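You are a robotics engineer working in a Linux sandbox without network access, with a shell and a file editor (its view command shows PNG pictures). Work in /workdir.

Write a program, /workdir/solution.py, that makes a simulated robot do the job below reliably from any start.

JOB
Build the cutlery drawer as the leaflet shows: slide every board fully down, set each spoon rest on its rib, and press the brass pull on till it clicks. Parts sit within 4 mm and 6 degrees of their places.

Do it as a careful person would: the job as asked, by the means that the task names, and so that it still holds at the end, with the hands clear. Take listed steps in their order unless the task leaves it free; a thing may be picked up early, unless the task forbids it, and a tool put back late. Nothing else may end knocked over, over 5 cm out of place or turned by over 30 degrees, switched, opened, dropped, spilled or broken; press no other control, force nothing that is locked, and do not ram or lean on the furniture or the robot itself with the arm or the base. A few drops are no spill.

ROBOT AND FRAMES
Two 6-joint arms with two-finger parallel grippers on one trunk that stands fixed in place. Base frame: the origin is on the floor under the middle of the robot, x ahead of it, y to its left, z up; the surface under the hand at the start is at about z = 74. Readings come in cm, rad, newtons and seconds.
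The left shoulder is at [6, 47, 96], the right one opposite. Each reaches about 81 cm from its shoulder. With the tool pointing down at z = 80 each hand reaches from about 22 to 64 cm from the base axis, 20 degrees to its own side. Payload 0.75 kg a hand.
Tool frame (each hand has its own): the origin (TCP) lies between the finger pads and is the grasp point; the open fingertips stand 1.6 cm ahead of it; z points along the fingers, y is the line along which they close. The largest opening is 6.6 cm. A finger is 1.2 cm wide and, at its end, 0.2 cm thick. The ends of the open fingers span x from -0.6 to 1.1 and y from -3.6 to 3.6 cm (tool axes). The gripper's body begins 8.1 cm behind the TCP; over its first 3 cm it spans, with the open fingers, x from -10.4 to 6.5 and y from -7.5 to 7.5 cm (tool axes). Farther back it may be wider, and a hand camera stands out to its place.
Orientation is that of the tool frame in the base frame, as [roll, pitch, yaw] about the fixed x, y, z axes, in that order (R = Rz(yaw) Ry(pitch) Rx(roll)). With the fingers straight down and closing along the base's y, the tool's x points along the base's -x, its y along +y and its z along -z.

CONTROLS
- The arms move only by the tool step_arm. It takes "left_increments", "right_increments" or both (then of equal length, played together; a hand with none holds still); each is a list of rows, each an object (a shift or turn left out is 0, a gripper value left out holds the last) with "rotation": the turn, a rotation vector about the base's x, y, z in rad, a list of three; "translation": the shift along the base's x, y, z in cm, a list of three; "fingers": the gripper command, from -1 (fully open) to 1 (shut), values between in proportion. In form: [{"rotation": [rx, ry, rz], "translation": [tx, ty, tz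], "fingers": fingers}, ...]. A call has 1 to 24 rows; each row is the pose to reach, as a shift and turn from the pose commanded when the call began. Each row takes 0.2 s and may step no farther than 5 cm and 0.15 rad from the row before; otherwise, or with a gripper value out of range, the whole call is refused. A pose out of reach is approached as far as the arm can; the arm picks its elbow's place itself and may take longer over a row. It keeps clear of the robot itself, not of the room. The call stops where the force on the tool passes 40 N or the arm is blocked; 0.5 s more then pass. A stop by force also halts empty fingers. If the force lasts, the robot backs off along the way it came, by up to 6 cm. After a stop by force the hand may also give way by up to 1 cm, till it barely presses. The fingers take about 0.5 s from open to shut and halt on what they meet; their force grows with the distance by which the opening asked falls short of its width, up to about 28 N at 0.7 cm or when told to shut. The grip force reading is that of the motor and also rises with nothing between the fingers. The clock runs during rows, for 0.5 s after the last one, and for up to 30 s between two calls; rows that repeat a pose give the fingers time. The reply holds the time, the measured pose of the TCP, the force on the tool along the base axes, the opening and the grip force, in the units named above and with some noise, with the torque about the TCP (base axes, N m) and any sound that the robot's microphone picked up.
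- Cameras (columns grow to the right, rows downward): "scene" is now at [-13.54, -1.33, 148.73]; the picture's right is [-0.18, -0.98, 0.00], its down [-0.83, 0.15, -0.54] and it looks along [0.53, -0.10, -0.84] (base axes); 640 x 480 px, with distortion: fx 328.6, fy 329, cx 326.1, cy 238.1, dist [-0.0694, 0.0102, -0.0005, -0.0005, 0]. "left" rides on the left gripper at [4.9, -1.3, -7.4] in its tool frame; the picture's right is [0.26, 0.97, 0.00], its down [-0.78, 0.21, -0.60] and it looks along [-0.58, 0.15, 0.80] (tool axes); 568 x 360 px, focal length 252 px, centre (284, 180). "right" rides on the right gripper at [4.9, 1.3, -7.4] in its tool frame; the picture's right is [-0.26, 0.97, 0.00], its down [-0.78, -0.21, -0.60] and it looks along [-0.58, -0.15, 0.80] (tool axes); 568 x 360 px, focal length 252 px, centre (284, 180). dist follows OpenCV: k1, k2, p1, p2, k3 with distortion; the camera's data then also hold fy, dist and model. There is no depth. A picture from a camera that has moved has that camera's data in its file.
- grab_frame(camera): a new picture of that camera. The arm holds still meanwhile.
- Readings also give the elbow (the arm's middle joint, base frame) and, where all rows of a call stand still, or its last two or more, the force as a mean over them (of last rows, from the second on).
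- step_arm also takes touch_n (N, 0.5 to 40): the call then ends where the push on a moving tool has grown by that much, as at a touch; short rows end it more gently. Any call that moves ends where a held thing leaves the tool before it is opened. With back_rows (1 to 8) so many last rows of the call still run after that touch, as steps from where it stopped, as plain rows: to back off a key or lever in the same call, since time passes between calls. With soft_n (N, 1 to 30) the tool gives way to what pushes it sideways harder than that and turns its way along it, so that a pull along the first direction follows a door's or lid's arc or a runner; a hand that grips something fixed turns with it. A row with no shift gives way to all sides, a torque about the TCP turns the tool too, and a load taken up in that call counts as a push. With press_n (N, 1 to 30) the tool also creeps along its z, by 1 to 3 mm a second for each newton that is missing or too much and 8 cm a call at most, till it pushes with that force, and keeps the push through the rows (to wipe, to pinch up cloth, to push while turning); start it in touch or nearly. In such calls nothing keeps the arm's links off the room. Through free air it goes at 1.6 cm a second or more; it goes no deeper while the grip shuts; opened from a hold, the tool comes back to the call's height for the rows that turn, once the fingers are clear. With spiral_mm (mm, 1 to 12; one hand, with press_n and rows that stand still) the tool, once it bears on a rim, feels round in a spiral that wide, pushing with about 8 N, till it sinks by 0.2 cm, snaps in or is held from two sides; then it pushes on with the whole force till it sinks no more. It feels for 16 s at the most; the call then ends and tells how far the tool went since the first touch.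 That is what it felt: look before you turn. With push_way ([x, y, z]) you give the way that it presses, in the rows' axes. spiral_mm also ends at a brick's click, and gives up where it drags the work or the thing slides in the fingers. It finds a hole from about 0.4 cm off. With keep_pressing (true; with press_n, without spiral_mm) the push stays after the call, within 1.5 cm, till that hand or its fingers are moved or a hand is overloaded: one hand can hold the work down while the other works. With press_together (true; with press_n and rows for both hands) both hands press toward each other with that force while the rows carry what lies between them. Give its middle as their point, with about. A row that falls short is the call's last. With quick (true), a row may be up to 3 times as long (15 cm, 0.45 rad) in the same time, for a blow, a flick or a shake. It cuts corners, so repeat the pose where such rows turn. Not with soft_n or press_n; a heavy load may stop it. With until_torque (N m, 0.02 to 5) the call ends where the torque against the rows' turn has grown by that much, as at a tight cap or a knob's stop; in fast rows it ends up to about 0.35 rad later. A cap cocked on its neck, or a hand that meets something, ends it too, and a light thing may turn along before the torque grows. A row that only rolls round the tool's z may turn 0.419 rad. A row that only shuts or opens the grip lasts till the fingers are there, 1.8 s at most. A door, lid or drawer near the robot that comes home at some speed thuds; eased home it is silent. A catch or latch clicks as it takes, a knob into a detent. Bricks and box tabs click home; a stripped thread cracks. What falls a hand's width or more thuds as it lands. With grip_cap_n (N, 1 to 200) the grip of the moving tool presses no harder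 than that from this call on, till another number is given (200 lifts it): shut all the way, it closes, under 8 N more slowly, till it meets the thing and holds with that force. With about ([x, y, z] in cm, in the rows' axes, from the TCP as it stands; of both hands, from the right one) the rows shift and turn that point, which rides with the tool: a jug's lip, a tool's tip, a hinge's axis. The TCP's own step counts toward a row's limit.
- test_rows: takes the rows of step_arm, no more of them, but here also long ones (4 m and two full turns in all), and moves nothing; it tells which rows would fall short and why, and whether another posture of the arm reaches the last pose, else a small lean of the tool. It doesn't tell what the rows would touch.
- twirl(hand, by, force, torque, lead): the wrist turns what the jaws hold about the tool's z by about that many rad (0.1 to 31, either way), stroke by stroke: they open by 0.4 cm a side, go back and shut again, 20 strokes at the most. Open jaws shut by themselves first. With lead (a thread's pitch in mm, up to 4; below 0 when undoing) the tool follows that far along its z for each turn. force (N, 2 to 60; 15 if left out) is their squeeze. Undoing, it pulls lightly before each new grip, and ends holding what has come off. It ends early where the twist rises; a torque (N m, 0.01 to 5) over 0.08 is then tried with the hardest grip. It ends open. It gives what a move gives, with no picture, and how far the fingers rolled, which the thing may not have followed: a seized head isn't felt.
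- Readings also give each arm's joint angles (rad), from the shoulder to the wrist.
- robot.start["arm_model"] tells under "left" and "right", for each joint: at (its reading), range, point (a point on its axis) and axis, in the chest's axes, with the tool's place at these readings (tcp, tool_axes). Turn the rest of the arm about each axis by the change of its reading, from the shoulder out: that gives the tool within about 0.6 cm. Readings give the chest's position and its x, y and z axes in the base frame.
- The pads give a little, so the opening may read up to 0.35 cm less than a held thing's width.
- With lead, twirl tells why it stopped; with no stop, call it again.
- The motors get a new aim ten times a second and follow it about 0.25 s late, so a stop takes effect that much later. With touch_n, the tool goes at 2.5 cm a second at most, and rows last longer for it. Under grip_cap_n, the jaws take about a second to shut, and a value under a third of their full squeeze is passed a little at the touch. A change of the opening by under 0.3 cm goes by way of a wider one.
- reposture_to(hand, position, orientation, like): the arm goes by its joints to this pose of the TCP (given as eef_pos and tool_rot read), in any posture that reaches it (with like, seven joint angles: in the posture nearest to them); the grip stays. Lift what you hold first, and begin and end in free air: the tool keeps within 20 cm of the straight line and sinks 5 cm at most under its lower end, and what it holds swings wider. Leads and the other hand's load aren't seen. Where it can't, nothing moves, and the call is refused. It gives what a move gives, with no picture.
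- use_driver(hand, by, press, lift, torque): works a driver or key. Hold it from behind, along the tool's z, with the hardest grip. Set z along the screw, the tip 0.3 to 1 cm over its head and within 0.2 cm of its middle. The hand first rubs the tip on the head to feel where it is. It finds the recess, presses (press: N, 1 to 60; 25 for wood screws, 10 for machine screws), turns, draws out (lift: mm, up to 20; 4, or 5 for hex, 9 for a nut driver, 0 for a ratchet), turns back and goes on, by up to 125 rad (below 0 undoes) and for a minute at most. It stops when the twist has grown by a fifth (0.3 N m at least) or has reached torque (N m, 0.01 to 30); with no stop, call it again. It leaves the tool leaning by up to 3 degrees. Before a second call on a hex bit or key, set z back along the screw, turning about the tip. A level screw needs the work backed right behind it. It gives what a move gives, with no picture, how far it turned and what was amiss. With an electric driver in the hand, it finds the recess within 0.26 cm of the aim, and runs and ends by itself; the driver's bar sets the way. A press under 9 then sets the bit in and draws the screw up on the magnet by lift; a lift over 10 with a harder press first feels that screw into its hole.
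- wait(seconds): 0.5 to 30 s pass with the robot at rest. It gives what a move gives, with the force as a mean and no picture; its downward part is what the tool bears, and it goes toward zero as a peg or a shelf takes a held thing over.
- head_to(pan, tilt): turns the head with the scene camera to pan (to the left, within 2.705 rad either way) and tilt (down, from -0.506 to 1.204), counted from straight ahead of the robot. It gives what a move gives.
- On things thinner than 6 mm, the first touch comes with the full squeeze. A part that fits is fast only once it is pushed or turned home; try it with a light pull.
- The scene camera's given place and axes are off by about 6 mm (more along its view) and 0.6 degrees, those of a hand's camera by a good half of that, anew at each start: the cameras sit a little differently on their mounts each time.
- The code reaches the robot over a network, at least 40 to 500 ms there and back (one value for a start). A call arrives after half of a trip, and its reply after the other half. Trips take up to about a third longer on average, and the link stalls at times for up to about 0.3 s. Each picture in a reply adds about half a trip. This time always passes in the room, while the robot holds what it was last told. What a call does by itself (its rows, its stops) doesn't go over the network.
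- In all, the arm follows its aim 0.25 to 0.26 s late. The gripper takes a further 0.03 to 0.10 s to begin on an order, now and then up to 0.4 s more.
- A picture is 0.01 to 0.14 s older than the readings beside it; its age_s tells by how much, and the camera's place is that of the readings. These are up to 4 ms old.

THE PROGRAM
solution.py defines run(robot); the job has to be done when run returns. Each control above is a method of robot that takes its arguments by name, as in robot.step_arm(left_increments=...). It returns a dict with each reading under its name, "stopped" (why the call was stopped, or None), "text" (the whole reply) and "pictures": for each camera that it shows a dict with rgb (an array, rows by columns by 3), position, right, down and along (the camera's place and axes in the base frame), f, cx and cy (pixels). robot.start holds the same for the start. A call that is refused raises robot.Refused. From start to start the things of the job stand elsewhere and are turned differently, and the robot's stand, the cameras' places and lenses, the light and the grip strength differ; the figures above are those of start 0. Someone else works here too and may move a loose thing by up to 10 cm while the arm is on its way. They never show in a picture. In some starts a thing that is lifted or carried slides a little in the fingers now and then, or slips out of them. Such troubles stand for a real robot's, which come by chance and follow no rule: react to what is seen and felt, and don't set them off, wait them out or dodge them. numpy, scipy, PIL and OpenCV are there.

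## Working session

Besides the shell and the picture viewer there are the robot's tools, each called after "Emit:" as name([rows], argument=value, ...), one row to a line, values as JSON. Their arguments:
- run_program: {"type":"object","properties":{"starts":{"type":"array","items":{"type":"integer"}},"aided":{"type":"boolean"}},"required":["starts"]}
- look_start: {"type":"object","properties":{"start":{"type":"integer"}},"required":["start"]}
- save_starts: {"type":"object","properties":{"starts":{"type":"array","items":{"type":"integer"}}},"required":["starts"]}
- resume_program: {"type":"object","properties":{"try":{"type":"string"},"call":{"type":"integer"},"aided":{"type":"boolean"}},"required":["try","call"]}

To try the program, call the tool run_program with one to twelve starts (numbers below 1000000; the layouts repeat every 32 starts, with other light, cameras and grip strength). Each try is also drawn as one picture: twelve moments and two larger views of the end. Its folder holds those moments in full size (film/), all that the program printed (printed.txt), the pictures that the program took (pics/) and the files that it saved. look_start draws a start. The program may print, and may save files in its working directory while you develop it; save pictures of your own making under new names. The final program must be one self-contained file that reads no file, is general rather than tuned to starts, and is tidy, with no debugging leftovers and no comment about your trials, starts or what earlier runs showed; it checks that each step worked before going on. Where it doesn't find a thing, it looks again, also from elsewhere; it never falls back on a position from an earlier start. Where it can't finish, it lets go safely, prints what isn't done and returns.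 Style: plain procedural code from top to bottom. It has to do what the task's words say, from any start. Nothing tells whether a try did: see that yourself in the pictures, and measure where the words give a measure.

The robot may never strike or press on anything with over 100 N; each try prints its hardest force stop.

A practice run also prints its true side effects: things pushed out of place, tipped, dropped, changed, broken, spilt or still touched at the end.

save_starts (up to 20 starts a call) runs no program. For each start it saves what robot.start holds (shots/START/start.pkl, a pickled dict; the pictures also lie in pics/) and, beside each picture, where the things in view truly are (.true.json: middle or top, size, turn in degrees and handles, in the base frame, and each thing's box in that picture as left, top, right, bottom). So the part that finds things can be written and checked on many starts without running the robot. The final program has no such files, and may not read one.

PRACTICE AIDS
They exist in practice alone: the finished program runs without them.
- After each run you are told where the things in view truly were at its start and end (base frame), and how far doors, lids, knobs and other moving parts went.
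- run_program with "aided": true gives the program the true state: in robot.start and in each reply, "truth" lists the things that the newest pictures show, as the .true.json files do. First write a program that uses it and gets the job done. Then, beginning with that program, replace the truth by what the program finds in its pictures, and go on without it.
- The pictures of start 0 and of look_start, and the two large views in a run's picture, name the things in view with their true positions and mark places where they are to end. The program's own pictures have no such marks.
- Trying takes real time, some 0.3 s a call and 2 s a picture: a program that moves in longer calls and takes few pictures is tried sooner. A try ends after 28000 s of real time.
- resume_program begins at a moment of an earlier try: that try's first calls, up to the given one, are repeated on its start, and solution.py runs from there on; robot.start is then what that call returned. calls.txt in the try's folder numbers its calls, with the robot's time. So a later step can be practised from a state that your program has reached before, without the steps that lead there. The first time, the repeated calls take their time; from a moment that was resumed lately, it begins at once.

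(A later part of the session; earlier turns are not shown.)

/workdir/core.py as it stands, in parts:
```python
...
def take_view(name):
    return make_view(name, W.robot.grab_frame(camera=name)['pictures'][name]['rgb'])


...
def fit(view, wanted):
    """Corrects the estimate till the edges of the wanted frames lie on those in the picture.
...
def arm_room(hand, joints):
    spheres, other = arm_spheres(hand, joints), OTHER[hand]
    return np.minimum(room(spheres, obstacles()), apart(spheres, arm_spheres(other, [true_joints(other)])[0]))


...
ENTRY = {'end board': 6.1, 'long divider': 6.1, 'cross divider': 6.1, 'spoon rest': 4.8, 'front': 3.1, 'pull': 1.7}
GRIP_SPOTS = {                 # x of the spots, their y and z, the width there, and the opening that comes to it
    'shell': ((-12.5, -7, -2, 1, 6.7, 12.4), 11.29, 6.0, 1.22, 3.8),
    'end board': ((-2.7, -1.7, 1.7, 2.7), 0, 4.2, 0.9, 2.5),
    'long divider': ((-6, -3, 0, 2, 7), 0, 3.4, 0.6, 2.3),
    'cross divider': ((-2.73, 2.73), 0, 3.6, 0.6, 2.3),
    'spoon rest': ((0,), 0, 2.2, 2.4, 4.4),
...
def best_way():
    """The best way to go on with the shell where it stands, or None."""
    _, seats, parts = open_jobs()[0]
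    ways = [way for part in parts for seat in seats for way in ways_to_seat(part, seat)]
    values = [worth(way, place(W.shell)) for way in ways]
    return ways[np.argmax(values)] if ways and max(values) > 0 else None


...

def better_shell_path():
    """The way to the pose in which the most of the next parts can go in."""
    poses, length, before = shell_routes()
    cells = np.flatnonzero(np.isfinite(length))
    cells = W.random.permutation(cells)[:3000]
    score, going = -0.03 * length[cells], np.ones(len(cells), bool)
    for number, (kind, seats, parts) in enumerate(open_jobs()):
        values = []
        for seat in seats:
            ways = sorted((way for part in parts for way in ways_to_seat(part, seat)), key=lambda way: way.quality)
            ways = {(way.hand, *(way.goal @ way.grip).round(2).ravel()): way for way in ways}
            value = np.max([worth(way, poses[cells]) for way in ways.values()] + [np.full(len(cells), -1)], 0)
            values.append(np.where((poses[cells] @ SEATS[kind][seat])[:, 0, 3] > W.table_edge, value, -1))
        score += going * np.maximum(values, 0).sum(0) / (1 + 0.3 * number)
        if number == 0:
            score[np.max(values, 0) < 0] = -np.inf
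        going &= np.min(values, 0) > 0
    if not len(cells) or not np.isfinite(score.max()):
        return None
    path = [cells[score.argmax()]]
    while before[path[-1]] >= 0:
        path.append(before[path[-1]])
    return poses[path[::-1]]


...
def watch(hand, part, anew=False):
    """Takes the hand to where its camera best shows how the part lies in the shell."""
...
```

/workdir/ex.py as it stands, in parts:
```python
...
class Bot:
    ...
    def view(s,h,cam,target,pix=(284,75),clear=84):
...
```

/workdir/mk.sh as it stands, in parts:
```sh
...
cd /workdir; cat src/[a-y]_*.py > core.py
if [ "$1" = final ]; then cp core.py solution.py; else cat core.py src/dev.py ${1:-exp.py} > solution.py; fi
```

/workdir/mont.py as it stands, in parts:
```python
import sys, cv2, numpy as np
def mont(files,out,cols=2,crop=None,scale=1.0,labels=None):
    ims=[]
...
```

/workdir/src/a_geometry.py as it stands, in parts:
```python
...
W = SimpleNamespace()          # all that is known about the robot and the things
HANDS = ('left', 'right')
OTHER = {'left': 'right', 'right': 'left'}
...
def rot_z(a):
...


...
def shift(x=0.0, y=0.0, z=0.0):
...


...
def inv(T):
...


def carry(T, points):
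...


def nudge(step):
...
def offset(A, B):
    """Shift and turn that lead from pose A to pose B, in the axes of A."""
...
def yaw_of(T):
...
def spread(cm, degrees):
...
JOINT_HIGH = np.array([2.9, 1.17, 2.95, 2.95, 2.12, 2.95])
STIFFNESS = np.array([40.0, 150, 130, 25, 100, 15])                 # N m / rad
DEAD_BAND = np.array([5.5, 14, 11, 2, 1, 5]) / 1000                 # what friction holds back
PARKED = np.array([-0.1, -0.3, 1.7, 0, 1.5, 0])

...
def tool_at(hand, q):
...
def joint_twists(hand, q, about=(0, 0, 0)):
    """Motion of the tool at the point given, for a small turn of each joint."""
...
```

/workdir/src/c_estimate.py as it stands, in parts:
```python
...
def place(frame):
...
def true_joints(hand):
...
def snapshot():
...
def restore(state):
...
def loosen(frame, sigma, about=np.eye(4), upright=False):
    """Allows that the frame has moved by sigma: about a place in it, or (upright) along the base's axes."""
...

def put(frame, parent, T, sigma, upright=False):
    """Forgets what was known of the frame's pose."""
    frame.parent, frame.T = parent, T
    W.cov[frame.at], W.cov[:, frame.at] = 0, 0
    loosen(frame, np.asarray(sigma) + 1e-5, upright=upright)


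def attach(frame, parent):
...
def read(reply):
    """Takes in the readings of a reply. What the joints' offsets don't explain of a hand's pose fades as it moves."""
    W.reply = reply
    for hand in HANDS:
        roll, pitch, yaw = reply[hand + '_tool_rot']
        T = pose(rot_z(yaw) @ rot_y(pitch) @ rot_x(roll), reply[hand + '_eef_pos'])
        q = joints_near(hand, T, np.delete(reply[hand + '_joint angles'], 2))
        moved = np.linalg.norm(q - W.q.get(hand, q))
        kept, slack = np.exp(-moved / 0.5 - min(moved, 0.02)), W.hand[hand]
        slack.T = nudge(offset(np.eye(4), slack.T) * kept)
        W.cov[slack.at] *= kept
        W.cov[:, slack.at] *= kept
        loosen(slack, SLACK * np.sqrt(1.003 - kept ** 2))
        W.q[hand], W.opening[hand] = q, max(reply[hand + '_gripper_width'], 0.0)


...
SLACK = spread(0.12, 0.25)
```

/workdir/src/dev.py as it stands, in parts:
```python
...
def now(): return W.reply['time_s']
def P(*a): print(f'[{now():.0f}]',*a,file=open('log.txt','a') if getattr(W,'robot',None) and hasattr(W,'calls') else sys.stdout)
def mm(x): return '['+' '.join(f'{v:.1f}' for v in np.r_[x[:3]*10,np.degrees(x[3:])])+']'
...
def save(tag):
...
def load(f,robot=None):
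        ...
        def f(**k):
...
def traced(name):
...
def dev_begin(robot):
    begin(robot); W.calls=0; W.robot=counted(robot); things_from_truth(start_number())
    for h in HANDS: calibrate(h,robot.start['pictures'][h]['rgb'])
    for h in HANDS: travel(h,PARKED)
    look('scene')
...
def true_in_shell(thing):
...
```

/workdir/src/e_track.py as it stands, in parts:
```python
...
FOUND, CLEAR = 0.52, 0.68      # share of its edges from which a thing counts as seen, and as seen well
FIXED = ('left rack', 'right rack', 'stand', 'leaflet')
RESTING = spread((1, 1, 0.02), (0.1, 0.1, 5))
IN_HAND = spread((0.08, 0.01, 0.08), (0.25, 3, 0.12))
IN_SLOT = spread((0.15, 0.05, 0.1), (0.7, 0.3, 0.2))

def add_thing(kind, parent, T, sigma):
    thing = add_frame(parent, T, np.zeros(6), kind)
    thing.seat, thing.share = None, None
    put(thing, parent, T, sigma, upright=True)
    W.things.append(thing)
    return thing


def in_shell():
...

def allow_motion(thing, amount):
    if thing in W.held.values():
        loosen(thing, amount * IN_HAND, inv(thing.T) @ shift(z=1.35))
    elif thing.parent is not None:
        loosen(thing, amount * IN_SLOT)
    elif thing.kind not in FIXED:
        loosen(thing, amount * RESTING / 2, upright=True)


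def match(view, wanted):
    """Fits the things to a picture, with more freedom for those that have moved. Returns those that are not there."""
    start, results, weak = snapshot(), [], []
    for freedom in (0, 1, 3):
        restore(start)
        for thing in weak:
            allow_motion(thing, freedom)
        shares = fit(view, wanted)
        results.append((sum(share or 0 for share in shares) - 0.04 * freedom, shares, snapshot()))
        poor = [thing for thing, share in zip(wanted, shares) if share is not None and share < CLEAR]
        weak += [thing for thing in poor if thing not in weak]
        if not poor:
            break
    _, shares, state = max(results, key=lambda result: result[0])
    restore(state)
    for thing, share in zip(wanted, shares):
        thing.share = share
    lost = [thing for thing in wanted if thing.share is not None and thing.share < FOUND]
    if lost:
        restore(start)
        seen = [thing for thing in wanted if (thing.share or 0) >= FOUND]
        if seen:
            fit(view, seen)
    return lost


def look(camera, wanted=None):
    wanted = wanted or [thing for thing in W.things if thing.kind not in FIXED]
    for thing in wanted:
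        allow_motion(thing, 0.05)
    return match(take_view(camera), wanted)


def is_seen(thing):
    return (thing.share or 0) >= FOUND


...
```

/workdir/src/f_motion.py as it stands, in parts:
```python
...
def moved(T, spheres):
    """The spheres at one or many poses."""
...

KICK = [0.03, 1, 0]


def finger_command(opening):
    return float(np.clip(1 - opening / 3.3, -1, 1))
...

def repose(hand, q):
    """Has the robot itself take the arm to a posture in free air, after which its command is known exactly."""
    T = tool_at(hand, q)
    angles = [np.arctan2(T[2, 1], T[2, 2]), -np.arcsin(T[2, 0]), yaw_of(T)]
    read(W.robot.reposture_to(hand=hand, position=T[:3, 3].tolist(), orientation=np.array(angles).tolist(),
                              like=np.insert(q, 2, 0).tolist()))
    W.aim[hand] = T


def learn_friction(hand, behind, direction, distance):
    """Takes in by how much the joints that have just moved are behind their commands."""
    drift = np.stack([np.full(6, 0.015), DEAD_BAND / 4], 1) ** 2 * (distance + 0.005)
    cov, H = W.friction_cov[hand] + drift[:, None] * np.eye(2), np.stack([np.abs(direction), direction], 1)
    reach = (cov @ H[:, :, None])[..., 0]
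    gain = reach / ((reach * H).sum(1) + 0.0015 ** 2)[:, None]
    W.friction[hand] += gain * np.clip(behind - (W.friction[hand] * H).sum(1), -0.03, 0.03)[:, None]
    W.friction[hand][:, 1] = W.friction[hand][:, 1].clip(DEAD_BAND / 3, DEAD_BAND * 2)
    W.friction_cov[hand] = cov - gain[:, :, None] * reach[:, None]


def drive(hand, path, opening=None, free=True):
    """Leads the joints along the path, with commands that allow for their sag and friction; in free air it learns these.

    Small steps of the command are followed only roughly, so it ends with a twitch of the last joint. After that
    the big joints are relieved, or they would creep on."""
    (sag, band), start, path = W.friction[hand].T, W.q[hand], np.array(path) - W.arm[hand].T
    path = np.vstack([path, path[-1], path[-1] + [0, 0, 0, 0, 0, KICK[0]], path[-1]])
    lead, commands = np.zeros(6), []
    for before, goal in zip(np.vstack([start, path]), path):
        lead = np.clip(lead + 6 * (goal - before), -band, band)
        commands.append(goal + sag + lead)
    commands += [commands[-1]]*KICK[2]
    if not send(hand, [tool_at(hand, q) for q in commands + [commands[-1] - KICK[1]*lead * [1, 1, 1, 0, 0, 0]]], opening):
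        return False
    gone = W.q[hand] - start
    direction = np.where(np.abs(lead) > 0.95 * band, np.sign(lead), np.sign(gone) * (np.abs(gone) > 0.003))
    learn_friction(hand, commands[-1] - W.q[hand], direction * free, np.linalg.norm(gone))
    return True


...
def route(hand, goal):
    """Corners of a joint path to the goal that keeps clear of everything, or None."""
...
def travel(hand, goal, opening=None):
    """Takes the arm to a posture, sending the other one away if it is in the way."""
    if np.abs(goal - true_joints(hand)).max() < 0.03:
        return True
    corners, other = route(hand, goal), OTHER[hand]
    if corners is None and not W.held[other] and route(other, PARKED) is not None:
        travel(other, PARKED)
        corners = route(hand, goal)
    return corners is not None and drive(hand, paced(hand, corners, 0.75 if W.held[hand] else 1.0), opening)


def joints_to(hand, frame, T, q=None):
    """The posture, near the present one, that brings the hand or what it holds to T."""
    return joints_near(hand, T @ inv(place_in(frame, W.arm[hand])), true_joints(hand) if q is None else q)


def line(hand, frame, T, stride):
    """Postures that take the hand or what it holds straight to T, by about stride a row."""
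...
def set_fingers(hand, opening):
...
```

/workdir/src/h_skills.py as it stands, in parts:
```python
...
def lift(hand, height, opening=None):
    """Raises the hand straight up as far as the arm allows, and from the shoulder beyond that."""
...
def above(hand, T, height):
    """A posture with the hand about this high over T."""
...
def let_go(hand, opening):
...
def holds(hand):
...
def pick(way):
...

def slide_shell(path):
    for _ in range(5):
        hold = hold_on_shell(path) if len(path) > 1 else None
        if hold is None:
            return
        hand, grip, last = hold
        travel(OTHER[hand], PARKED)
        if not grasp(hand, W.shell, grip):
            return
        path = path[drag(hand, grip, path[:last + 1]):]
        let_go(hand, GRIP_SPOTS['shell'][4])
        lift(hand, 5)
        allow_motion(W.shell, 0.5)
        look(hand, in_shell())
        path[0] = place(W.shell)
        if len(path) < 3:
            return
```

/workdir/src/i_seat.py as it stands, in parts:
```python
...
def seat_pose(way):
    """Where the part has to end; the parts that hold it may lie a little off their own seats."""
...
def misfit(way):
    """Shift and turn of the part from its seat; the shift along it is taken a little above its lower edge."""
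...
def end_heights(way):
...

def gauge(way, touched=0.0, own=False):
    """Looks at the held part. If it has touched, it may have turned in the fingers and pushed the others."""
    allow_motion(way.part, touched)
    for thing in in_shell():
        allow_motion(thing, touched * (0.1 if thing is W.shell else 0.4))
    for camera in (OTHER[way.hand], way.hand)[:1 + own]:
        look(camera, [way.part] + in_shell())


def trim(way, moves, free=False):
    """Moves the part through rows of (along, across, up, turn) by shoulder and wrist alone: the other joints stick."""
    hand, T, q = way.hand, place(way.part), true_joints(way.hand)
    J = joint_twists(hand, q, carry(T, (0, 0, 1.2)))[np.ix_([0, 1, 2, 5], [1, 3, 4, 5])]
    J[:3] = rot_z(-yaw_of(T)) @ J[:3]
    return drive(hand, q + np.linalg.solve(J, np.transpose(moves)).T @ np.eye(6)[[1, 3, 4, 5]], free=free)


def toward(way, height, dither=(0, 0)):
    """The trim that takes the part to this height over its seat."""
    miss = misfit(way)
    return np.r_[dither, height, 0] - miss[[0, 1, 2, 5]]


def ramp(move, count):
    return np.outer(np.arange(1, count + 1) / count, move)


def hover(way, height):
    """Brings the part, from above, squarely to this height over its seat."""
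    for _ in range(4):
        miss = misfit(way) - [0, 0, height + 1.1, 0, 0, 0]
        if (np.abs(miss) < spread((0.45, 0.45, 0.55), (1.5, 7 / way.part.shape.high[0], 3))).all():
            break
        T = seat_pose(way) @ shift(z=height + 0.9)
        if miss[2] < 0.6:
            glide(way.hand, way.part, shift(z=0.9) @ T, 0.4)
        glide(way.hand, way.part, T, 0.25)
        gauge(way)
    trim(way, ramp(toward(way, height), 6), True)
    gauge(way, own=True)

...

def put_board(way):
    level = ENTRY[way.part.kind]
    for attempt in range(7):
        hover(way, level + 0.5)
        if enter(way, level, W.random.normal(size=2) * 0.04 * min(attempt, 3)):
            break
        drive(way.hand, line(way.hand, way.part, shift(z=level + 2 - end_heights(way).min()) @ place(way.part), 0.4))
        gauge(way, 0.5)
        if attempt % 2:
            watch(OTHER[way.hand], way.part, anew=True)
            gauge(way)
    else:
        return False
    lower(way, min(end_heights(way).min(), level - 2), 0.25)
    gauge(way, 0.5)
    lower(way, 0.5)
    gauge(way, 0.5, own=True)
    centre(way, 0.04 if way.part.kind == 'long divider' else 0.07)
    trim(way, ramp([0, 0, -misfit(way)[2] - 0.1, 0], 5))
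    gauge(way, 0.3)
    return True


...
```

```bash
cd /workdir
python - <<'EOF'
def sub(f,a,b):
    s=open(f).read(); assert a in s,(f,a); open(f,'w').write(s.replace(a,b))
sub('src/f_motion.py','KICK = [0.03, 1, 0]\n\n\n','')
sub('src/f_motion.py','KICK[0]','0.03')
sub('src/f_motion.py','    commands += [commands[-1]]*KICK[2]\n','')
sub('src/f_motion.py','KICK[1]*lead','lead')
s=open('src/f_motion.py').read(); i,j=s.index('def repose'),s.index('def learn_friction'); s=s[:i]+s[j:]
s=s.replace('def joints_to','''def park(hand):
    """Takes the arm out of the way. There the robot is told the pose outright, so that its command is known exactly."""
    if np.abs(PARKED - true_joints(hand)).max() > 0.1 and travel(hand, PARKED):
        T = tool_at(hand, PARKED)
        angles = np.array([np.arctan2(T[2, 1], T[2, 2]), -np.arcsin(T[2, 0]), yaw_of(T)])
        read(W.robot.reposture_to(hand=hand, position=T[:3, 3].tolist(), orientation=angles.tolist(),
                                  like=np.insert(PARKED, 2, 0).tolist()))
        W.aim[hand], W.friction[hand][:, 0] = T, SAG


def joints_to''').replace('''    if corners is None and not W.held[other] and route(other, PARKED) is not None:
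        travel(other, PARKED)''','''    if corners is None and not W.held[other] and route(other, PARKED) is not None:
        park(other)''')
open('src/f_motion.py','w').write(s)
sub('src/a_geometry.py','PARKED =','SAG = np.array([0, -21, -10, 0, 0, 0]) / 1000                       # how far the commands lie off, for the weight\nPARKED =')
sub('src/a_geometry.py','STIFFNESS = np.array([40.0, 150, 130, 25, 100, 15])                 # N m / rad\n','')
sub('src/a_geometry.py','[5.5, 14, 11, 2, 1, 5]','[5, 12, 9, 1.5, 1, 5]')
sub('src/h_skills.py','travel(OTHER[hand], PARKED)','park(OTHER[hand])')
sub('src/dev.py','travel(h,PARKED)','park(h)')
sub('src/c_estimate.py','''def put(frame''','''def fade(frame, home, kept, sigma):
    """Keeps only a part of what is known of how the frame strays from its home, which it does by sigma."""
    frame.T = home @ nudge(offset(home, frame.T) * kept)
    W.cov[frame.at] *= kept
    W.cov[:, frame.at] *= kept
    loosen(frame, sigma * np.sqrt(1.002 - kept ** 2))


def put(frame''')
s=open('src/c_estimate.py').read(); i,j=s.index('        kept, slack ='),s.index('        W.q[hand], W.opening[hand] =')
s=s[:i]+'        fade(W.hand[hand], np.eye(4), np.exp(-moved / 0.5 - min(moved, 0.02)), SLACK)\n'+s[j:]
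open('src/c_estimate.py','w').write(s)
s=open('src/e_track.py').read(); i,j=s.index('IN_HAND ='),s.index('def add_thing'); s=s[:i]+'\n\n'+s[j:]
i,j=s.index('def allow_motion'),s.index('def is_seen')
s=s[:i]+'''def allow_motion(thing, amount):
    """Allows for a motion of the thing: by an amount of 1 as from a touch, by 3 as from a push or a slide."""
    play = min(amount, 1)
    if thing in W.held.values():
        sigma = spread((0.07 * amount ** 2, 0.01 * play, 0.12 * amount ** 2), (0.25 * play, 3 * amount, 0.12 * play))
        loosen(thing, sigma, inv(thing.T) @ shift(z=1.35))
    elif thing.seat is not None:
        half = thing.shape.high[0]
        fade(thing, thing.home, np.sqrt(1 - play ** 2), spread((0.13, 0.05, 0.02), (0.5, 1 / half, 3 / half)))
    elif thing.kind not in FIXED:
        loosen(thing, amount * RESTING / 2, upright=True)


def match(view, wanted):
    """Fits the things to a picture, with more freedom for those that have moved. Returns those that are not there."""
    start, best, weak = snapshot(), None, []
    for freedom in (0, 1, 3):
        restore(start)
        for thing in weak:
            allow_motion(thing, freedom)
        shares = fit(view, wanted)
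        score = sum(share or 0 for share in shares) - 0.05 * np.sqrt(freedom) * (1 + len(weak))
        if best is None or score > best[0]:
            best = score, shares, snapshot()
        poor = [thing for thing, share in zip(wanted, best[1]) if share is not None and share < (CLEAR, FOUND + 0.08)[freedom > 0]
                and thing.seat is None and thing is not W.held.get(view.name)]
        weak += [thing for thing in poor if thing not in weak]
        if not poor:
            break
    restore(best[2])
    for thing, share in zip(wanted, best[1]):
        thing.share = share
    lost = [thing for thing in wanted if thing.share is not None and thing.share < FOUND]
    if any(thing.share < FOUND - 0.1 or thing in weak for thing in lost):
        restore(start)
        seen = [thing for thing in wanted if is_seen(thing)]
        if seen:
            fit(view, seen)
    return lost


def look(camera, wanted=None):
    wanted = wanted or [thing for thing in W.things if thing.kind not in FIXED]
    for thing in wanted:
        allow_motion(thing, 0.05)
    return match(take_view(camera), wanted)


'''+s[j:]
s=s.replace('thing.seat, thing.share = None, None','thing.seat, thing.home, thing.share = None, None, None')
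open('src/e_track.py','w').write(s)

s=open('src/i_seat.py').read(); i=s.index('def gauge')
s=s[:i]+'''def gauge(way, touched=0.0, own=False):
    """Looks at the held part. If it has touched, it may have turned in the fingers and pushed the others."""
    allow_motion(way.part, touched)
    for thing in in_shell():
        allow_motion(thing, touched * (0.1 if thing is W.shell else 0.3))
    for camera in (way.hand, OTHER[way.hand])[1 - own:]:
        look(camera, [way.part] + in_shell())


def trim(way, moves, free=False):
    """Moves the part through rows of (along, across, up, turn). Sideways only the wrist moves: the big joints stick."""
    hand, T, q = way.hand, place(way.part), true_joints(way.hand)
    J = np.kron(np.eye(2), rot_z(-yaw_of(T))) @ joint_twists(hand, q, carry(T, (0, 0, 1.2)))
    joints, moves = np.zeros((4, 6)), np.array(moves)
    joints[[0, 1, 3], 3:] = np.linalg.inv(J[[0, 1, 5], 3:]).T
    drop = min(moves[:, 2].min(), -0.3)
    joints[2] = (joints_to(hand, way.part, shift(z=drop) @ T) - q) / drop
    return drive(hand, q + moves @ joints, free=free)


def toward(way, height, aside=(0, 0)):
    """The trim that takes the part to this height over its seat."""
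    return np.r_[aside, height, 0] - misfit(way)[[0, 1, 2, 5]]


def ramp(move, count):
    return np.outer(np.arange(1, count + 1) / count, move)


def wave(count, period):
    return np.sin(2 * np.pi * np.arange(1, count + 1) / period)


def lower(way, height, stride=0.4, free=False):
    """Takes the part squarely to this height over its seat."""
    drive(way.hand, line(way.hand, way.part, seat_pose(way) @ shift(z=height), stride), free=free)


def hover(way, height):
    """Brings the part, from above, squarely to this height over its seat."""
    for _ in range(3):
        miss = misfit(way) - [0, 0, height, 0, 0, 0]
        if (np.abs(miss) < spread((0.35, 0.35, 0.45), (1.5, 8 / way.part.shape.high[0], 3))).all():
            break
        if miss[2] < 0.6:
            lower(way, height + 0.9, 0.4, True)
        lower(way, height, 0.25, True)
        gauge(way)


def sway(way, top, bottom, count, swings, aside=(0, 0)):
    """Lowers the part between these heights over its seat, swinging it by so much along, across, and at its ends."""
    start, (along, across, ends) = toward(way, top, aside), swings
    rows = np.c_[along * wave(count, 18), across * wave(count, 12), np.linspace(0, bottom - top, count),
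                 ends / way.part.shape.high[0] * wave(count, 12)]
    return np.vstack([ramp(start, int(abs(start[2]) / 0.2) + 2), start + rows])


def enter(way, level, aside):
    """Lowers both ends of a board past the mouths of their grooves, swinging it gently so that they find them."""
    half, rows = way.part.shape.high[0], sway(way, level + 0.3, level - 0.45, 36, (0, 0, 0.25), aside)
    trim(way, np.vstack([rows, rows[-1] + ramp([0, 0, -0.45, 0], 4)]))
    for tries_left in (3, 2, 1, 0):
        gauge(way, 1)
        heights, miss = end_heights(way) - level, misfit(way)
        side = np.sign(heights[0] - heights[1])
        astray = miss[1] + side * half * miss[5]
        if heights.max() < -0.5:
            return True
        if not tries_left or heights.min() > -0.35 or heights.min() < -0.2 * half or abs(astray) > 0.3:
            return False
        swing = 0.15 / half * wave(24, 12) - miss[5] / 2
        pushed = ramp([0.15 * side - miss[0], -astray / 2, 0, 0], 6)[np.arange(24).clip(0, 5)]
        trim(way, pushed + np.c_[np.linspace(0, 0.1 * side, 24), -side * half * swing, np.linspace(0, -0.4, 24), swing])


def slide_down(way, height):
    """Takes a board that has entered its grooves down to this height. Tells whether it has come there."""
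    lower(way, min(end_heights(way).min() - 0.3, ENTRY[way.part.kind] - 2), 0.25)
    gauge(way, 0.7)
    if end_heights(way).max() > ENTRY[way.part.kind] - 1.1:
        return False
    lower(way, height)
    gauge(way, 0.5, own=True)
    return end_heights(way).max() < height + 0.7 and abs(misfit(way)[1]) < 0.35


def centre(way, tolerance):
    """Sets a board midway between the ends of its play."""
    for _ in range(5):
        miss = misfit(way)[0]
        if abs(miss) < tolerance:
            break
        trim(way, ramp([-miss, 0, 0, 0], 2))
        gauge(way, 0.2)


def mesh(way):
    """Works a cross divider that has entered its grooves down over the long ones."""
    for level in (4.8, 2.4):
        for _ in range(2):
            if end_heights(way).max() < level - 0.45:
                break
            if end_heights(way).min() > level + 0.9:
                lower(way, level + 0.5, 0.3)
            rows = sway(way, min(level + 0.3, misfit(way)[2]), level - 0.5, 36, (0.2, 0.1, 0.05))
            trim(way, np.vstack([rows, rows[-1] + ramp([0, 0, -0.4, 0], 4)]))
            gauge(way, 0.7)
    return end_heights(way).max() < 1.95


def withdraw(way):
    """Takes the part up and out for another try."""
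    rise = ENTRY[way.part.kind] + 1.8 - end_heights(way).min()
    drive(way.hand, line(way.hand, way.part, shift(z=rise) @ place(way.part), 0.4))
    gauge(way, 0.7)


def put_board(way):
    kind, level = way.part.kind, ENTRY[way.part.kind]
    for attempt in range(8):
        hover(way, level + 1)
        if enter(way, level, W.random.normal(size=2) * 0.04 * min(attempt, 3)):
            if kind == 'cross divider':
                if not mesh(way):
                    return False
                lower(way, -0.2, 0.3)
                gauge(way, 0.5)
                return True
            if slide_down(way, 0.55):
                centre(way, 0.035 if kind == 'long divider' else 0.07)
                trim(way, ramp([0, 0, -misfit(way)[2], 0], 4))
                return True
        withdraw(way)
        if attempt % 2:
            watch(OTHER[way.hand], way.part, anew=True)
            gauge(way)
    return False


def leave(way):
    """Lets go of the part where it is in the shell, and takes the hand away."""
    hand, part = way.hand, way.part
    attach(part, W.shell)
    let_go(hand, GRIP_SPOTS[part.kind][3] + 1.1)
    lift(hand, part.shape.high[2] - way.grip[2, 3] + 5.5)


def bring(way):
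    """Carries the part over its seat, and has the other hand look at it from two sides."""
    hand, part, level = way.hand, way.part, ENTRY[way.part.kind]
    if not travel(hand, above(hand, seat_pose(way) @ shift(z=level + 1) @ inv(part.T), 3.5)):
        return False
    allow_motion(part, 1.2)
    for attempt in range(3):
        watch(OTHER[hand], part, attempt > 0)
        gauge(way)
        if not holds(hand) or (part.share or 0) > FOUND + 0.08:
            break
    if not holds(hand) or not is_seen(part):
        return False
    lower(way, level + 1.1, 0.4, True)
    watch(OTHER[hand], part, True)
    gauge(way, own=True)
    return True
'''
open('src/i_seat.py','w').write(s)
sub('src/dev.py',"def P(*a): print(f'[{now():.0f}]',","def P(*a): print(f'[{now():.0f}]',")
EOF
cat > exp.py <<'EOF'
for n in ('pick','slide_shell','better_shell_path','bring','enter','put_board','mesh'): traced(n)
def run(robot):
    dev_begin(robot); t0=time.time()
    for n in range(7):
        if n in (0,5): slide_shell(better_shell_path()); P('SHELL',place(W.shell)[:2,3],np.degrees(yaw_of(place(W.shell))))
        for _ in range(3):
            way=best_way()
            if way: break
            slide_shell(better_shell_path())
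        P('WAY',way.part.kind,way.hand,way.seat,way.grip[:3,2:].T.ravel(),'real',int(time.time()-t0)); W.way=way
        if not (pick(way) and bring(way) and put_board(way)): return
        leave(way); part=way.part; part.seat=way.seat; part.home=inv(place(W.shell))@seat_pose(way)
        allow_motion(part,1)
        set_fingers(way.hand,6.6)
        for c in HANDS: look(c,in_shell())
        P('DONE',mm(misfit(way)),true_in_shell(part)); save(str(n))
EOF
./mk.sh; python -c "import solution"; cat > sh.sh <<'EOF'
#!/bin/sh
# sh.sh run [from to]: compact log
grep -v "look#\|CHECKP" /workdir/runs/$1*/log.txt -h | awk -F'[][]' -v a=${2:-0} -v b=${3:-99999} '$2>=a && $2<=b' | sed 's/ \[[-0-9., ]*\]$//; s/roll/r/; s/inhand/ih/; s/ cpu.*//; s/  */ /g' | cut -c1-140
EOF
chmod +x sh.sh
```

```text
(no output)
```

Emit:
run_program(starts=[0,8,20], aided=true)

```text
start 0: the program ran to its end; ended at 62 s after 46 calls; force stops 0; side effects: none; picture: runs/026_start0/film.png
truly, at the start (base frame, cm): drawer shell middle [37.2, -4.5, 77.5], turned 90.0 degrees; grooved end board middle [39.5, 36.5, 77.6], turned -90.0 degrees; grooved end board middle [39.5, 32.5, 77.6], turned -90.0 degrees; long divider middle [39.5, 28.5, 77.0], turned 0.0 degrees; long divider middle [39.5, 24.7, 77.0], turned 0.0 degrees; long divider middle [39.5, 20.9, 77.0], turned 0.0 degrees; cross divider middle [42.5, -30.0, 77.0], turned -90.0 degrees; cross divider middle [42.5, -33.8, 77.0], turned -90.0 degrees; spoon rest middle [51.9, -57.3, 75.3], turned -171.0 degrees; spoon rest middle [67.3, -43.2, 75.3], turned 27.0 degrees; spoon rest middle [62.1, -29.1, 75.3], turned 55.0 degrees; spoon rest middle [27.3, -26.3, 75.3], turned 30.0 degrees; drawer front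 middle [42.5, -38.5, 78.8], turned -90.0 degrees; edge pull middle [31.3, -48.7, 74.8], turned -25.0 degrees
truly, at the end (base frame, cm): drawer shell middle [42.7, -1.8, 77.5], turned 53.0 degrees; grooved end board middle [39.5, 36.5, 77.6], turned -90.0 degrees; grooved end board middle [39.5, 32.5, 77.6], turned -90.0 degrees; long divider middle [39.5, 28.5, 77.0], turned 0.0 degrees; long divider middle [39.5, 24.7, 77.0], turned 0.0 degrees; long divider middle [39.5, 20.9, 77.0], turned 0.0 degrees; cross divider middle [42.5, -30.0, 77.0], turned -90.0 degrees; cross divider middle [42.5, -33.8, 77.0], turned -90.0 degrees; spoon rest middle [51.9, -57.3, 75.3], turned -171.0 degrees; spoon rest middle [67.3, -43.2, 75.3], turned 27.0 degrees; spoon rest middle [62.1, -29.1, 75.3], turned 55.0 degrees; spoon rest middle [27.3, -26.3, 75.3], turned 30.0 degrees; drawer front middle [42.5, -38.5, 78.8], turned -90.0 degrees; edge pull middle [31.3, -48.7, 74.8], turned -25.0 degrees; drawer leaflet middle [73.1, 0.8, 87.3], turned -79.0 degrees

start 8: the program ran to its end; ended at 515 s after 253 calls; force stops 0; side effects: cutlery long2 is still touched; picture: runs/026_start8/film.png
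truly, at the start (base frame, cm): drawer shell middle [51.3, -5.0, 77.5], turned 90.0 degrees; grooved end board middle [49.5, 36.5, 77.6], turned -90.0 degrees; grooved end board middle [49.5, 32.5, 77.6], turned -90.0 degrees; long divider middle [49.5, 28.5, 77.0], turned 0.0 degrees; long divider middle [49.5, 24.7, 77.0], turned 0.0 degrees; long divider middle [49.5, 20.9, 77.0], turned 0.0 degrees; cross divider middle [52.5, -30.0, 77.0], turned -90.0 degrees; cross divider middle [52.5, -33.8, 77.0], turned -90.0 degrees; spoon rest middle [67.0, -48.5, 75.3], turned -99.0 degrees; spoon rest middle [38.3, -49.6, 75.3], turned -63.0 degrees; spoon rest middle [59.9, -44.8, 75.3], turned 101.0 degrees; spoon rest middle [58.9, -54.9, 75.3], turned -152.0 degrees; drawer front middle [52.5, -38.5, 78.8], turned -90.0 degrees; edge pull middle [47.0, -46.6, 74.8], turned -1.0 degrees
truly, at the end (base frame, cm): drawer shell middle [38.4, -5.6, 77.5], turned 123.0 degrees; grooved end board middle [47.0, -19.1, 78.0], turned 123.0 degrees; grooved end board middle [30.3, 7.3, 77.9], turned -57.0 degrees; long divider middle [34.0, -8.8, 77.3], turned 123.0 degrees; long divider middle [38.6, -5.9, 77.3], turned 123.0 degrees; long divider middle [42.9, -3.0, 87.7], turned 123.0 degrees; cross divider middle [52.5, -30.0, 77.0], turned -90.0 degrees; cross divider middle [52.5, -33.8, 77.0], turned -90.0 degrees; spoon rest middle [67.0, -48.5, 75.3], turned -99.0 degrees; spoon rest middle [38.3, -49.6, 75.3], turned -63.0 degrees; drawer front middle [52.5, -38.5, 78.8], turned -90.0 degrees; edge pull middle [47.0, -46.6, 74.8], turned -1.0 degrees; drawer leaflet middle [84.8, 2.1, 87.3], turned -98.0 degrees

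start 20: the program crashed; ended at 634 s after 344 calls; force stops 0; side effects: none; picture: runs/026_start20/film.png
truly, at the start (base frame, cm): drawer shell middle [41.4, -2.5, 77.5], turned -1.0 degrees; grooved end board middle [39.5, 36.5, 77.6], turned -90.0 degrees; grooved end board middle [39.5, 32.5, 77.6], turned -90.0 degrees; long divider middle [39.5, 28.5, 77.0], turned 0.0 degrees; long divider middle [39.5, 24.7, 77.0], turned 0.0 degrees; long divider middle [39.5, 20.9, 77.0], turned 0.0 degrees; cross divider middle [42.5, -30.0, 77.0], turned -90.0 degrees; cross divider middle [42.5, -33.8, 77.0], turned -90.0 degrees; spoon rest middle [36.8, -61.6, 75.3], turned -46.0 degrees; spoon rest middle [44.2, -51.1, 75.3], turned 154.0 degrees; spoon rest middle [64.0, -24.8, 75.3], turned -165.0 degrees; spoon rest middle [60.9, -46.5, 75.3], turned -142.0 degrees; drawer front middle [42.5, -38.5, 78.8], turned -90.0 degrees; edge pull middle [37.3, -54.4, 74.8], turned -118.0 degrees
truly, at the end (base frame, cm): drawer shell middle [33.2, -9.4, 77.5], turned -88.0 degrees; grooved end board middle [33.8, -24.6, 77.9], turned 92.0 degrees; grooved end board middle [32.5, 6.5, 77.9], turned -88.0 degrees; long divider middle [33.1, -9.0, 77.3], turned -88.0 degrees; long divider middle [38.6, -8.8, 77.3], turned -88.0 degrees; long divider middle [27.7, -9.3, 77.3], turned -88.0 degrees; cross divider middle [33.3, -13.3, 77.3], turned -88.0 degrees; cross divider middle [42.5, -33.8, 77.0], turned -90.0 degrees; spoon rest middle [36.8, -61.6, 75.3], turned -46.0 degrees; spoon rest middle [44.2, -51.1, 75.3], turned 154.0 degrees; spoon rest middle [64.0, -24.8, 75.3], turned -165.0 degrees; spoon rest middle [60.9, -46.5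, 75.3], turned -142.0 degrees; drawer front middle [42.5, -38.5, 78.8], turned -90.0 degrees; edge pull middle [37.3, -54.4, 74.8], turned -118.0 degrees; drawer leaflet middle [73.8, 2.6, 87.3], turned -100.0 degrees
Traceback (most recent call last):
  File "solution.py", line 1648, in run
    slide_shell(better_shell_path())
    ~~~~~~~~~~~^^^^^^^^^^^^^^^^^^^^^
  File "solution.py", line 1622, in g
    t=time.process_time(); r=f(*a,**k); P(name,*[x if isinstance(x,str) else getattr(x,'kind','') for x in a],'->',r if isinstance(r,(bool,np.bool_,int,np.integer,str)) or r is None else type(r).__name__,f'cpu {time.process_time()-t:.1f}'); return r
                             ~^^^^^^^^
  File "solution.py", line 1341, in slide_shell
    hold = hold_on_shell(path) if len(path) > 1 else None
                                  ~~~^^^^^^
TypeError: object of type 'NoneType' has no len()
```

```bash
cd /workdir; ./sh.sh 026_start0 | tail; tail -n 4 runs/026_start0/log.txt;  echo; ./sh.sh 026_start20 | grep -v "bring\|pick" | cut -c1-110; echo;  ./sh.sh 026_start8 | grep -v "^.[0-9]*. \(enter x\|slide_down\|centre\|hover\)" | cut -c1-110
```

```text
[9] better_shell_path -> ndarray
[61] slide_shell -> None
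[61] SHELL [41.98 -2.37] 52.61104472983839
[61] WAY end board left 1 [ 0. 0. -1. -2.7 0. 4.2] real 73
[61] pick -> False
[61] slide_shell  -> None cpu 6.7
[61] SHELL [41.98 -2.37] 52.61104472983839
[61] WAY end board left 1 [ 0.   0.  -1.  -2.7  0.   4.2] real 73
[61] pick  -> False cpu 2.4

[10] better_shell_path -> ndarray
[46] slide_shell -> None
[46] SHELL [36.81 3.98] -0.6808333685558295
[46] WAY end board left 0 [ 0. 0. -1. -1.7 0. 4.2] real 47
[109] enter x -1.2 y 0.6 -0.0 z 53.7 54.2 r -1.4 ih -0.1 sh 0.91
[109] enter -> True
[112] slide_down x -1.0 y 0.9 0.8 z 42.1 41.4 r -0.1 ih -0.2 sh 0.97
[115] slide_down x 0.1 y 0.1 -0.3 z 5.6 5.0 r -0.3 ih -0.0 sh 1.03
[115] STOP None ["left hand out of reach, approached as far as the arm can: row 2 (row 2: the arm would meet t
[117] put_board -> True
[122] DONE [0.4 0.2 0.1 0.1 0.0 -0.1] true in shell [-15.9 0.02 3.9 ] tilt 0 est
[122] WAY end board left 1 [ 0.59 0. -0.81 -2.7 0. 3.89] real 124
[176] hover x 8.8 y 1.4 -5.8 z 70.9 79.7 r 0.5 ih 0.2 sh 0.72
[180] hover x 1.7 y 1.2 0.1 z 74.4 75.4 r 0.4 ih 0.3 sh 0.69
[192] enter x 0.3 y 0.0 0.1 z 53.7 51.8 r -0.5 ih 1.0 sh 0.79
[192] enter -> True
[195] slide_down x 1.8 y -0.3 0.1 z 40.5 43.6 r -0.4 ih 0.6 sh 0.73
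[198] slide_down x 0.7 y 0.7 0.5 z 6.2 5.9 r 0.1 ih 1.0 sh 1.09
[201] put_board -> True
[207] DONE [0.4 0.1 0.2 -0.4 0.0 -0.0] true in shell [15.1 -0.04 3.9 ] tilt 0 est
[207] WAY long divider left 1 [ 0. 0. -1. 0. 0. 3.4] real 199
[259] enter x -0.6 y -0.6 -0.6 z 48.4 53.5 r -1.0 ih -0.3 sh 0.74
[259] enter -> True
[261] slide_down x -0.5 y -2.0 -0.5 z 40.3 39.1 r -0.1 ih -0.3 sh 0.76
[265] slide_down x -0.9 y -1.4 -0.0 z 0.8 12.3 r 0.3 ih -2.7 sh 0.83
[267] centre x -0.8 y -1.8 0.2 z 0.9 12.0 r 0.3 ih -2.6 sh 0.82
[269] centre x -0.7 y -1.7 0.8 z 1.7 11.4 r 0.4 ih -2.4 sh 0.82
[271] centre x -0.4 y -2.4 1.7 z 2.4 10.9 r 0.6 ih -2.0 sh 0.81
[273] centre x -0.2 y -3.1 2.2 z 3.3 10.4 r 0.7 ih -1.7 sh 0.82
[275] put_board -> True
[280] DONE [0.3 -0.5 0.1 0.4 -0.0 0.0] true in shell [-0.4 -0.11 3.3 ] tilt 0 est
[280] WAY long divider left 2 [ 0. 0. -1. 0. 0. 3.4] real 273
[333] enter x 0.4 y 0.4 -0.0 z 49.4 49.1 r 0.0 ih -0.6 sh 0.52
[333] enter -> True
[336] slide_down x 1.2 y 0.2 -0.4 z 40.3 40.4 r -0.2 ih -0.6 sh 0.54
[340] slide_down x 1.1 y -1.1 0.1 z 4.7 5.6 r -0.1 ih -0.6 sh 0.52
[343] centre x 0.9 y -0.5 -0.0 z 6.2 4.8 r -0.3 ih -0.6 sh 0.52
[346] centre x 0.9 y -0.5 -0.1 z 5.4 5.7 r -0.4 ih -1.0 sh 0.52
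[348] centre x 0.6 y -0.8 0.4 z 6.6 5.3 r -0.5 ih -1.0 sh 0.49
[351] centre x 0.5 y -0.4 -0.1 z 7.8 4.6 r -0.7 ih -1.0 sh 0.49
[354] centre x 0.6 y -0.4 -0.3 z 8.4 4.2 r -0.7 ih -1.0 sh 0.48
[357] put_board -> True
[362] DONE [0.4 0.0 0.1 0.2 -0.0 -0.0] true in shell [-0.39 5.29 3.3 ] tilt 0 est
[362] WAY long divider left 0 [ 0.16 0. -0.99 0. 0. 3.38] real 368
[412] enter x 0.7 y 1.1 0.1 z 58.1 47.4 r 0.2 ih 1.5 sh 0.70
[419] enter x 1.0 y 1.0 -0.1 z 55.8 44.6 r 0.5 ih 1.8 sh 0.76
[419] enter -> True
[422] slide_down x 0.7 y 0.6 -0.4 z 40.8 40.5 r 0.0 ih 2.0 sh 0.71
[425] slide_down x 0.4 y 0.4 -0.9 z 7.0 7.0 r -0.1 ih 2.3 sh 0.63
[428] centre x 0.1 y 0.1 -0.8 z 8.5 7.9 r 0.1 ih 2.3 sh 0.66
[431] put_board -> True
[436] DONE [-0.4 0.1 0.0 0.5 -0.0 0.2] true in shell [-0.51 -5.41 3.3 ] tilt 0 est
[436] better_shell_path -> ndarray
[532] slide_shell -> None
[532] SHELL [33.19 -9.34] -87.65877392392815
[532] WAY cross divider right 0 [ 0. 0. -1. -2.73 0. 3.6 ] real 593
[582] enter x 0.5 y 0.7 1.0 z 58.1 46.2 r 0.3 ih 3.2 sh 0.72
[589] enter x 0.7 y 0.8 1.5 z 53.9 42.8 r 0.2 ih 3.4 sh 0.77
[589] enter -> True
[600] mesh x 0.9 y 0.8 1.8 z 45.0 36.4 r 0.0 ih 2.8 sh 0.77
[611] mesh x 0.9 y 0.9 1.1 z 44.7 38.5 r -0.0 ih 2.1 sh 0.79
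[625] mesh x 0.1 y 0.7 1.9 z 16.5 16.7 r -0.1 ih 2.2 sh 0.87
[625] mesh -> True
[628] put_board x 0.2 y 1.1 1.9 z 1.1 1.2 r 0.3 ih 2.3 sh 0.95
[628] put_board -> True
[634] DONE [-0.1 -0.1 -0.0 0.2 0.0 -0.0] true in shell [ 3.9 -0.04 3.3 ] tilt 0 est
[634] better_shell_path -> None

[10] better_shell_path -> ndarray
[56] slide_shell -> None
[56] SHELL [39.41 -2.14] 55.2574117267272
[56] WAY end board left 1 [ 0. 0. -1. -1.7 0. 4.2] real 61
[70] pick -> True
[86] bring x -0.8 y -3.8 -2.7 z 109.3 82.4 r -0.2 ih 7.0 sh 0.74
[99] bring x -2.1 y -0.8 0.4 z 71.4 68.7 r 0.5 ih 7.9 sh 0.75
[99] bring -> True
[112] enter -> True
[124] put_board -> True
[130] DONE [0.7 -0.3 0.1 0.4 0.1 0.2] true in shell [15.15 -0.01 4. ] tilt 0 est
[130] WAY end board left 0 [-0.45 0. -0.89 2.7 0. 4.03] real 135
[143] pick -> True
[167] bring x 2.4 y 5.1 3.4 z 106.8 105.3 r -0.0 ih 0.4 sh 1.13
[181] bring x -0.9 y -0.6 -0.8 z 70.7 70.8 r -0.3 ih 0.4 sh 0.84
[181] bring -> True
[193] enter -> True
[202] put_board -> True
[208] DONE [0.1 0.2 0.1 0.2 -0.1 -0.2] true in shell [-15.93 0.08 3.9 ] tilt 0 est
[208] WAY long divider left 2 [ 0. 0. -1. 0. 0. 3.4] real 205
[229] pick -> True
[243] bring x -3.9 y 0.4 -2.2 z 101.6 107.4 r -0.1 ih -0.4 sh 0.90
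[257] bring x -0.4 y -1.1 0.7 z 69.5 69.3 r -0.2 ih -0.7 sh 0.70
[257] bring -> True
[276] enter -> True
[287] put_board -> True
[292] DONE [1.3 0.3 -0.0 -0.5 0.0 0.0] true in shell [-0.38 5.6 3.3 ] tilt 0 est
[292] WAY long divider left 1 [-0.31 0. -0.95 2. 0. 3.32] real 293
[308] pick -> True
[320] bring x -2.0 y -3.0 2.4 z 102.4 109.0 r -0.3 ih -1.2 sh 0.52
[326] bring x -3.5 y -2.8 1.8 z 105.3 107.4 r -0.1 ih -0.3 sh 0.87
[340] bring x 0.9 y 1.2 -3.4 z 71.3 72.2 r -0.1 ih -0.3 sh 0.60
[340] bring -> True
[374] enter -> True
[395] put_board -> True
[401] DONE [0.9 -0.2 0.2 0.2 -0.1 0.2] true in shell [-0.36 -0.01 3.3 ] tilt 0 est
[401] better_shell_path -> ndarray
[455] slide_shell -> None
[455] WAY long divider left 0 [-0.31 0. -0.95 0. 0. 3.32] real 497
[473] pick -> True
[484] bring x 2.2 y 0.4 2.2 z 101.0 104.5 r 0.3 ih -0.5 sh 0.00
[484] bring x 2.6 y 0.0 2.1 z 101.0 104.5 r 0.3 ih -0.5 sh 0.00
[484] bring x 2.8 y -0.2 2.2 z 101.0 104.5 r 0.3 ih -0.5 sh 0.00
[484] bring -> False
```

```bash
cd /workdir && grep -h STOP runs/02[26]*/log.txt | cut -c1-400; cat tf.py; cat > t10.py <<'EOF'
from tf import *
import sys
load('runs/026_start0/'+sorted(f for f in os.listdir('runs/026_start0') if f.startswith('look'))[-1])
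way=best_way(); hand=way.hand; print(true_joints('left'),true_joints('right'))
over=way.part.shape.high[2]-way.grip[2,3]+2.4
g=above(hand,place(way.part)@way.grip,over+3); print(g,arm_room(hand,[true_joints(hand),g]), route(hand,g))
EOF
python t10.py
```

```text
[95] STOP None ["left hand out of reach, approached as far as the arm can: row 4 (row 4: the arm would meet the robot's body; short by 0.5 cm and 0.0 rad)"]
[97] STOP None ["left hand out of reach, approached as far as the arm can: row 1 (row 1: the arm would meet the robot's body; short by 1.5 cm and 0.017 rad)"]
[115] STOP None ["left hand out of reach, approached as far as the arm can: row 2 (row 2: the arm would meet the robot's body; short by 0.5 cm and 0.0 rad)"]
from solution import *
import solution as so
from mont import mont
def start(s): return SimpleNamespace(start=pickle.load(open(f'shots/{s}/start.pkl','rb')))
if __name__=='__main__':
  ims=[]
  for s in (0,23):
    r=start(s); begin(r)
    for h in HANDS:
        v=make_view(h,r.start['pictures'][h]['rgb']); m0=W.camera[h].T.copy(); t=time.time()
        print(s,h,fit(v,[W.hand[h]]),W.camera[h].T[:3,3]-m0[:3,3],time.time()-t); ims.append(overlay(v,[W.hand[h]],1.4))
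  mont(ims,'v/a.png',2)
[ 1.02  0.78  1.25 -0.02  1.22  1.39] [-0.1  -0.3   1.71  0.    1.5  -0.  ]
[ 0.34  0.06  2.23 -0.08  0.7   0.4 ] [-0.95  4.01] [array([ 1.02,  0.78,  1.25, -0.02,  1.22,  1.39]), array([ 1.02,  0.68,  1.25, -0.02,  1.32,  1.39]), array([ 0.34, -0.04,  2.23, -0.08,  0.8 ,  0.4 ]), array([ 0.34,  0.06,  2.23, -0.08,  0.7 ,  0.4 ])]
```

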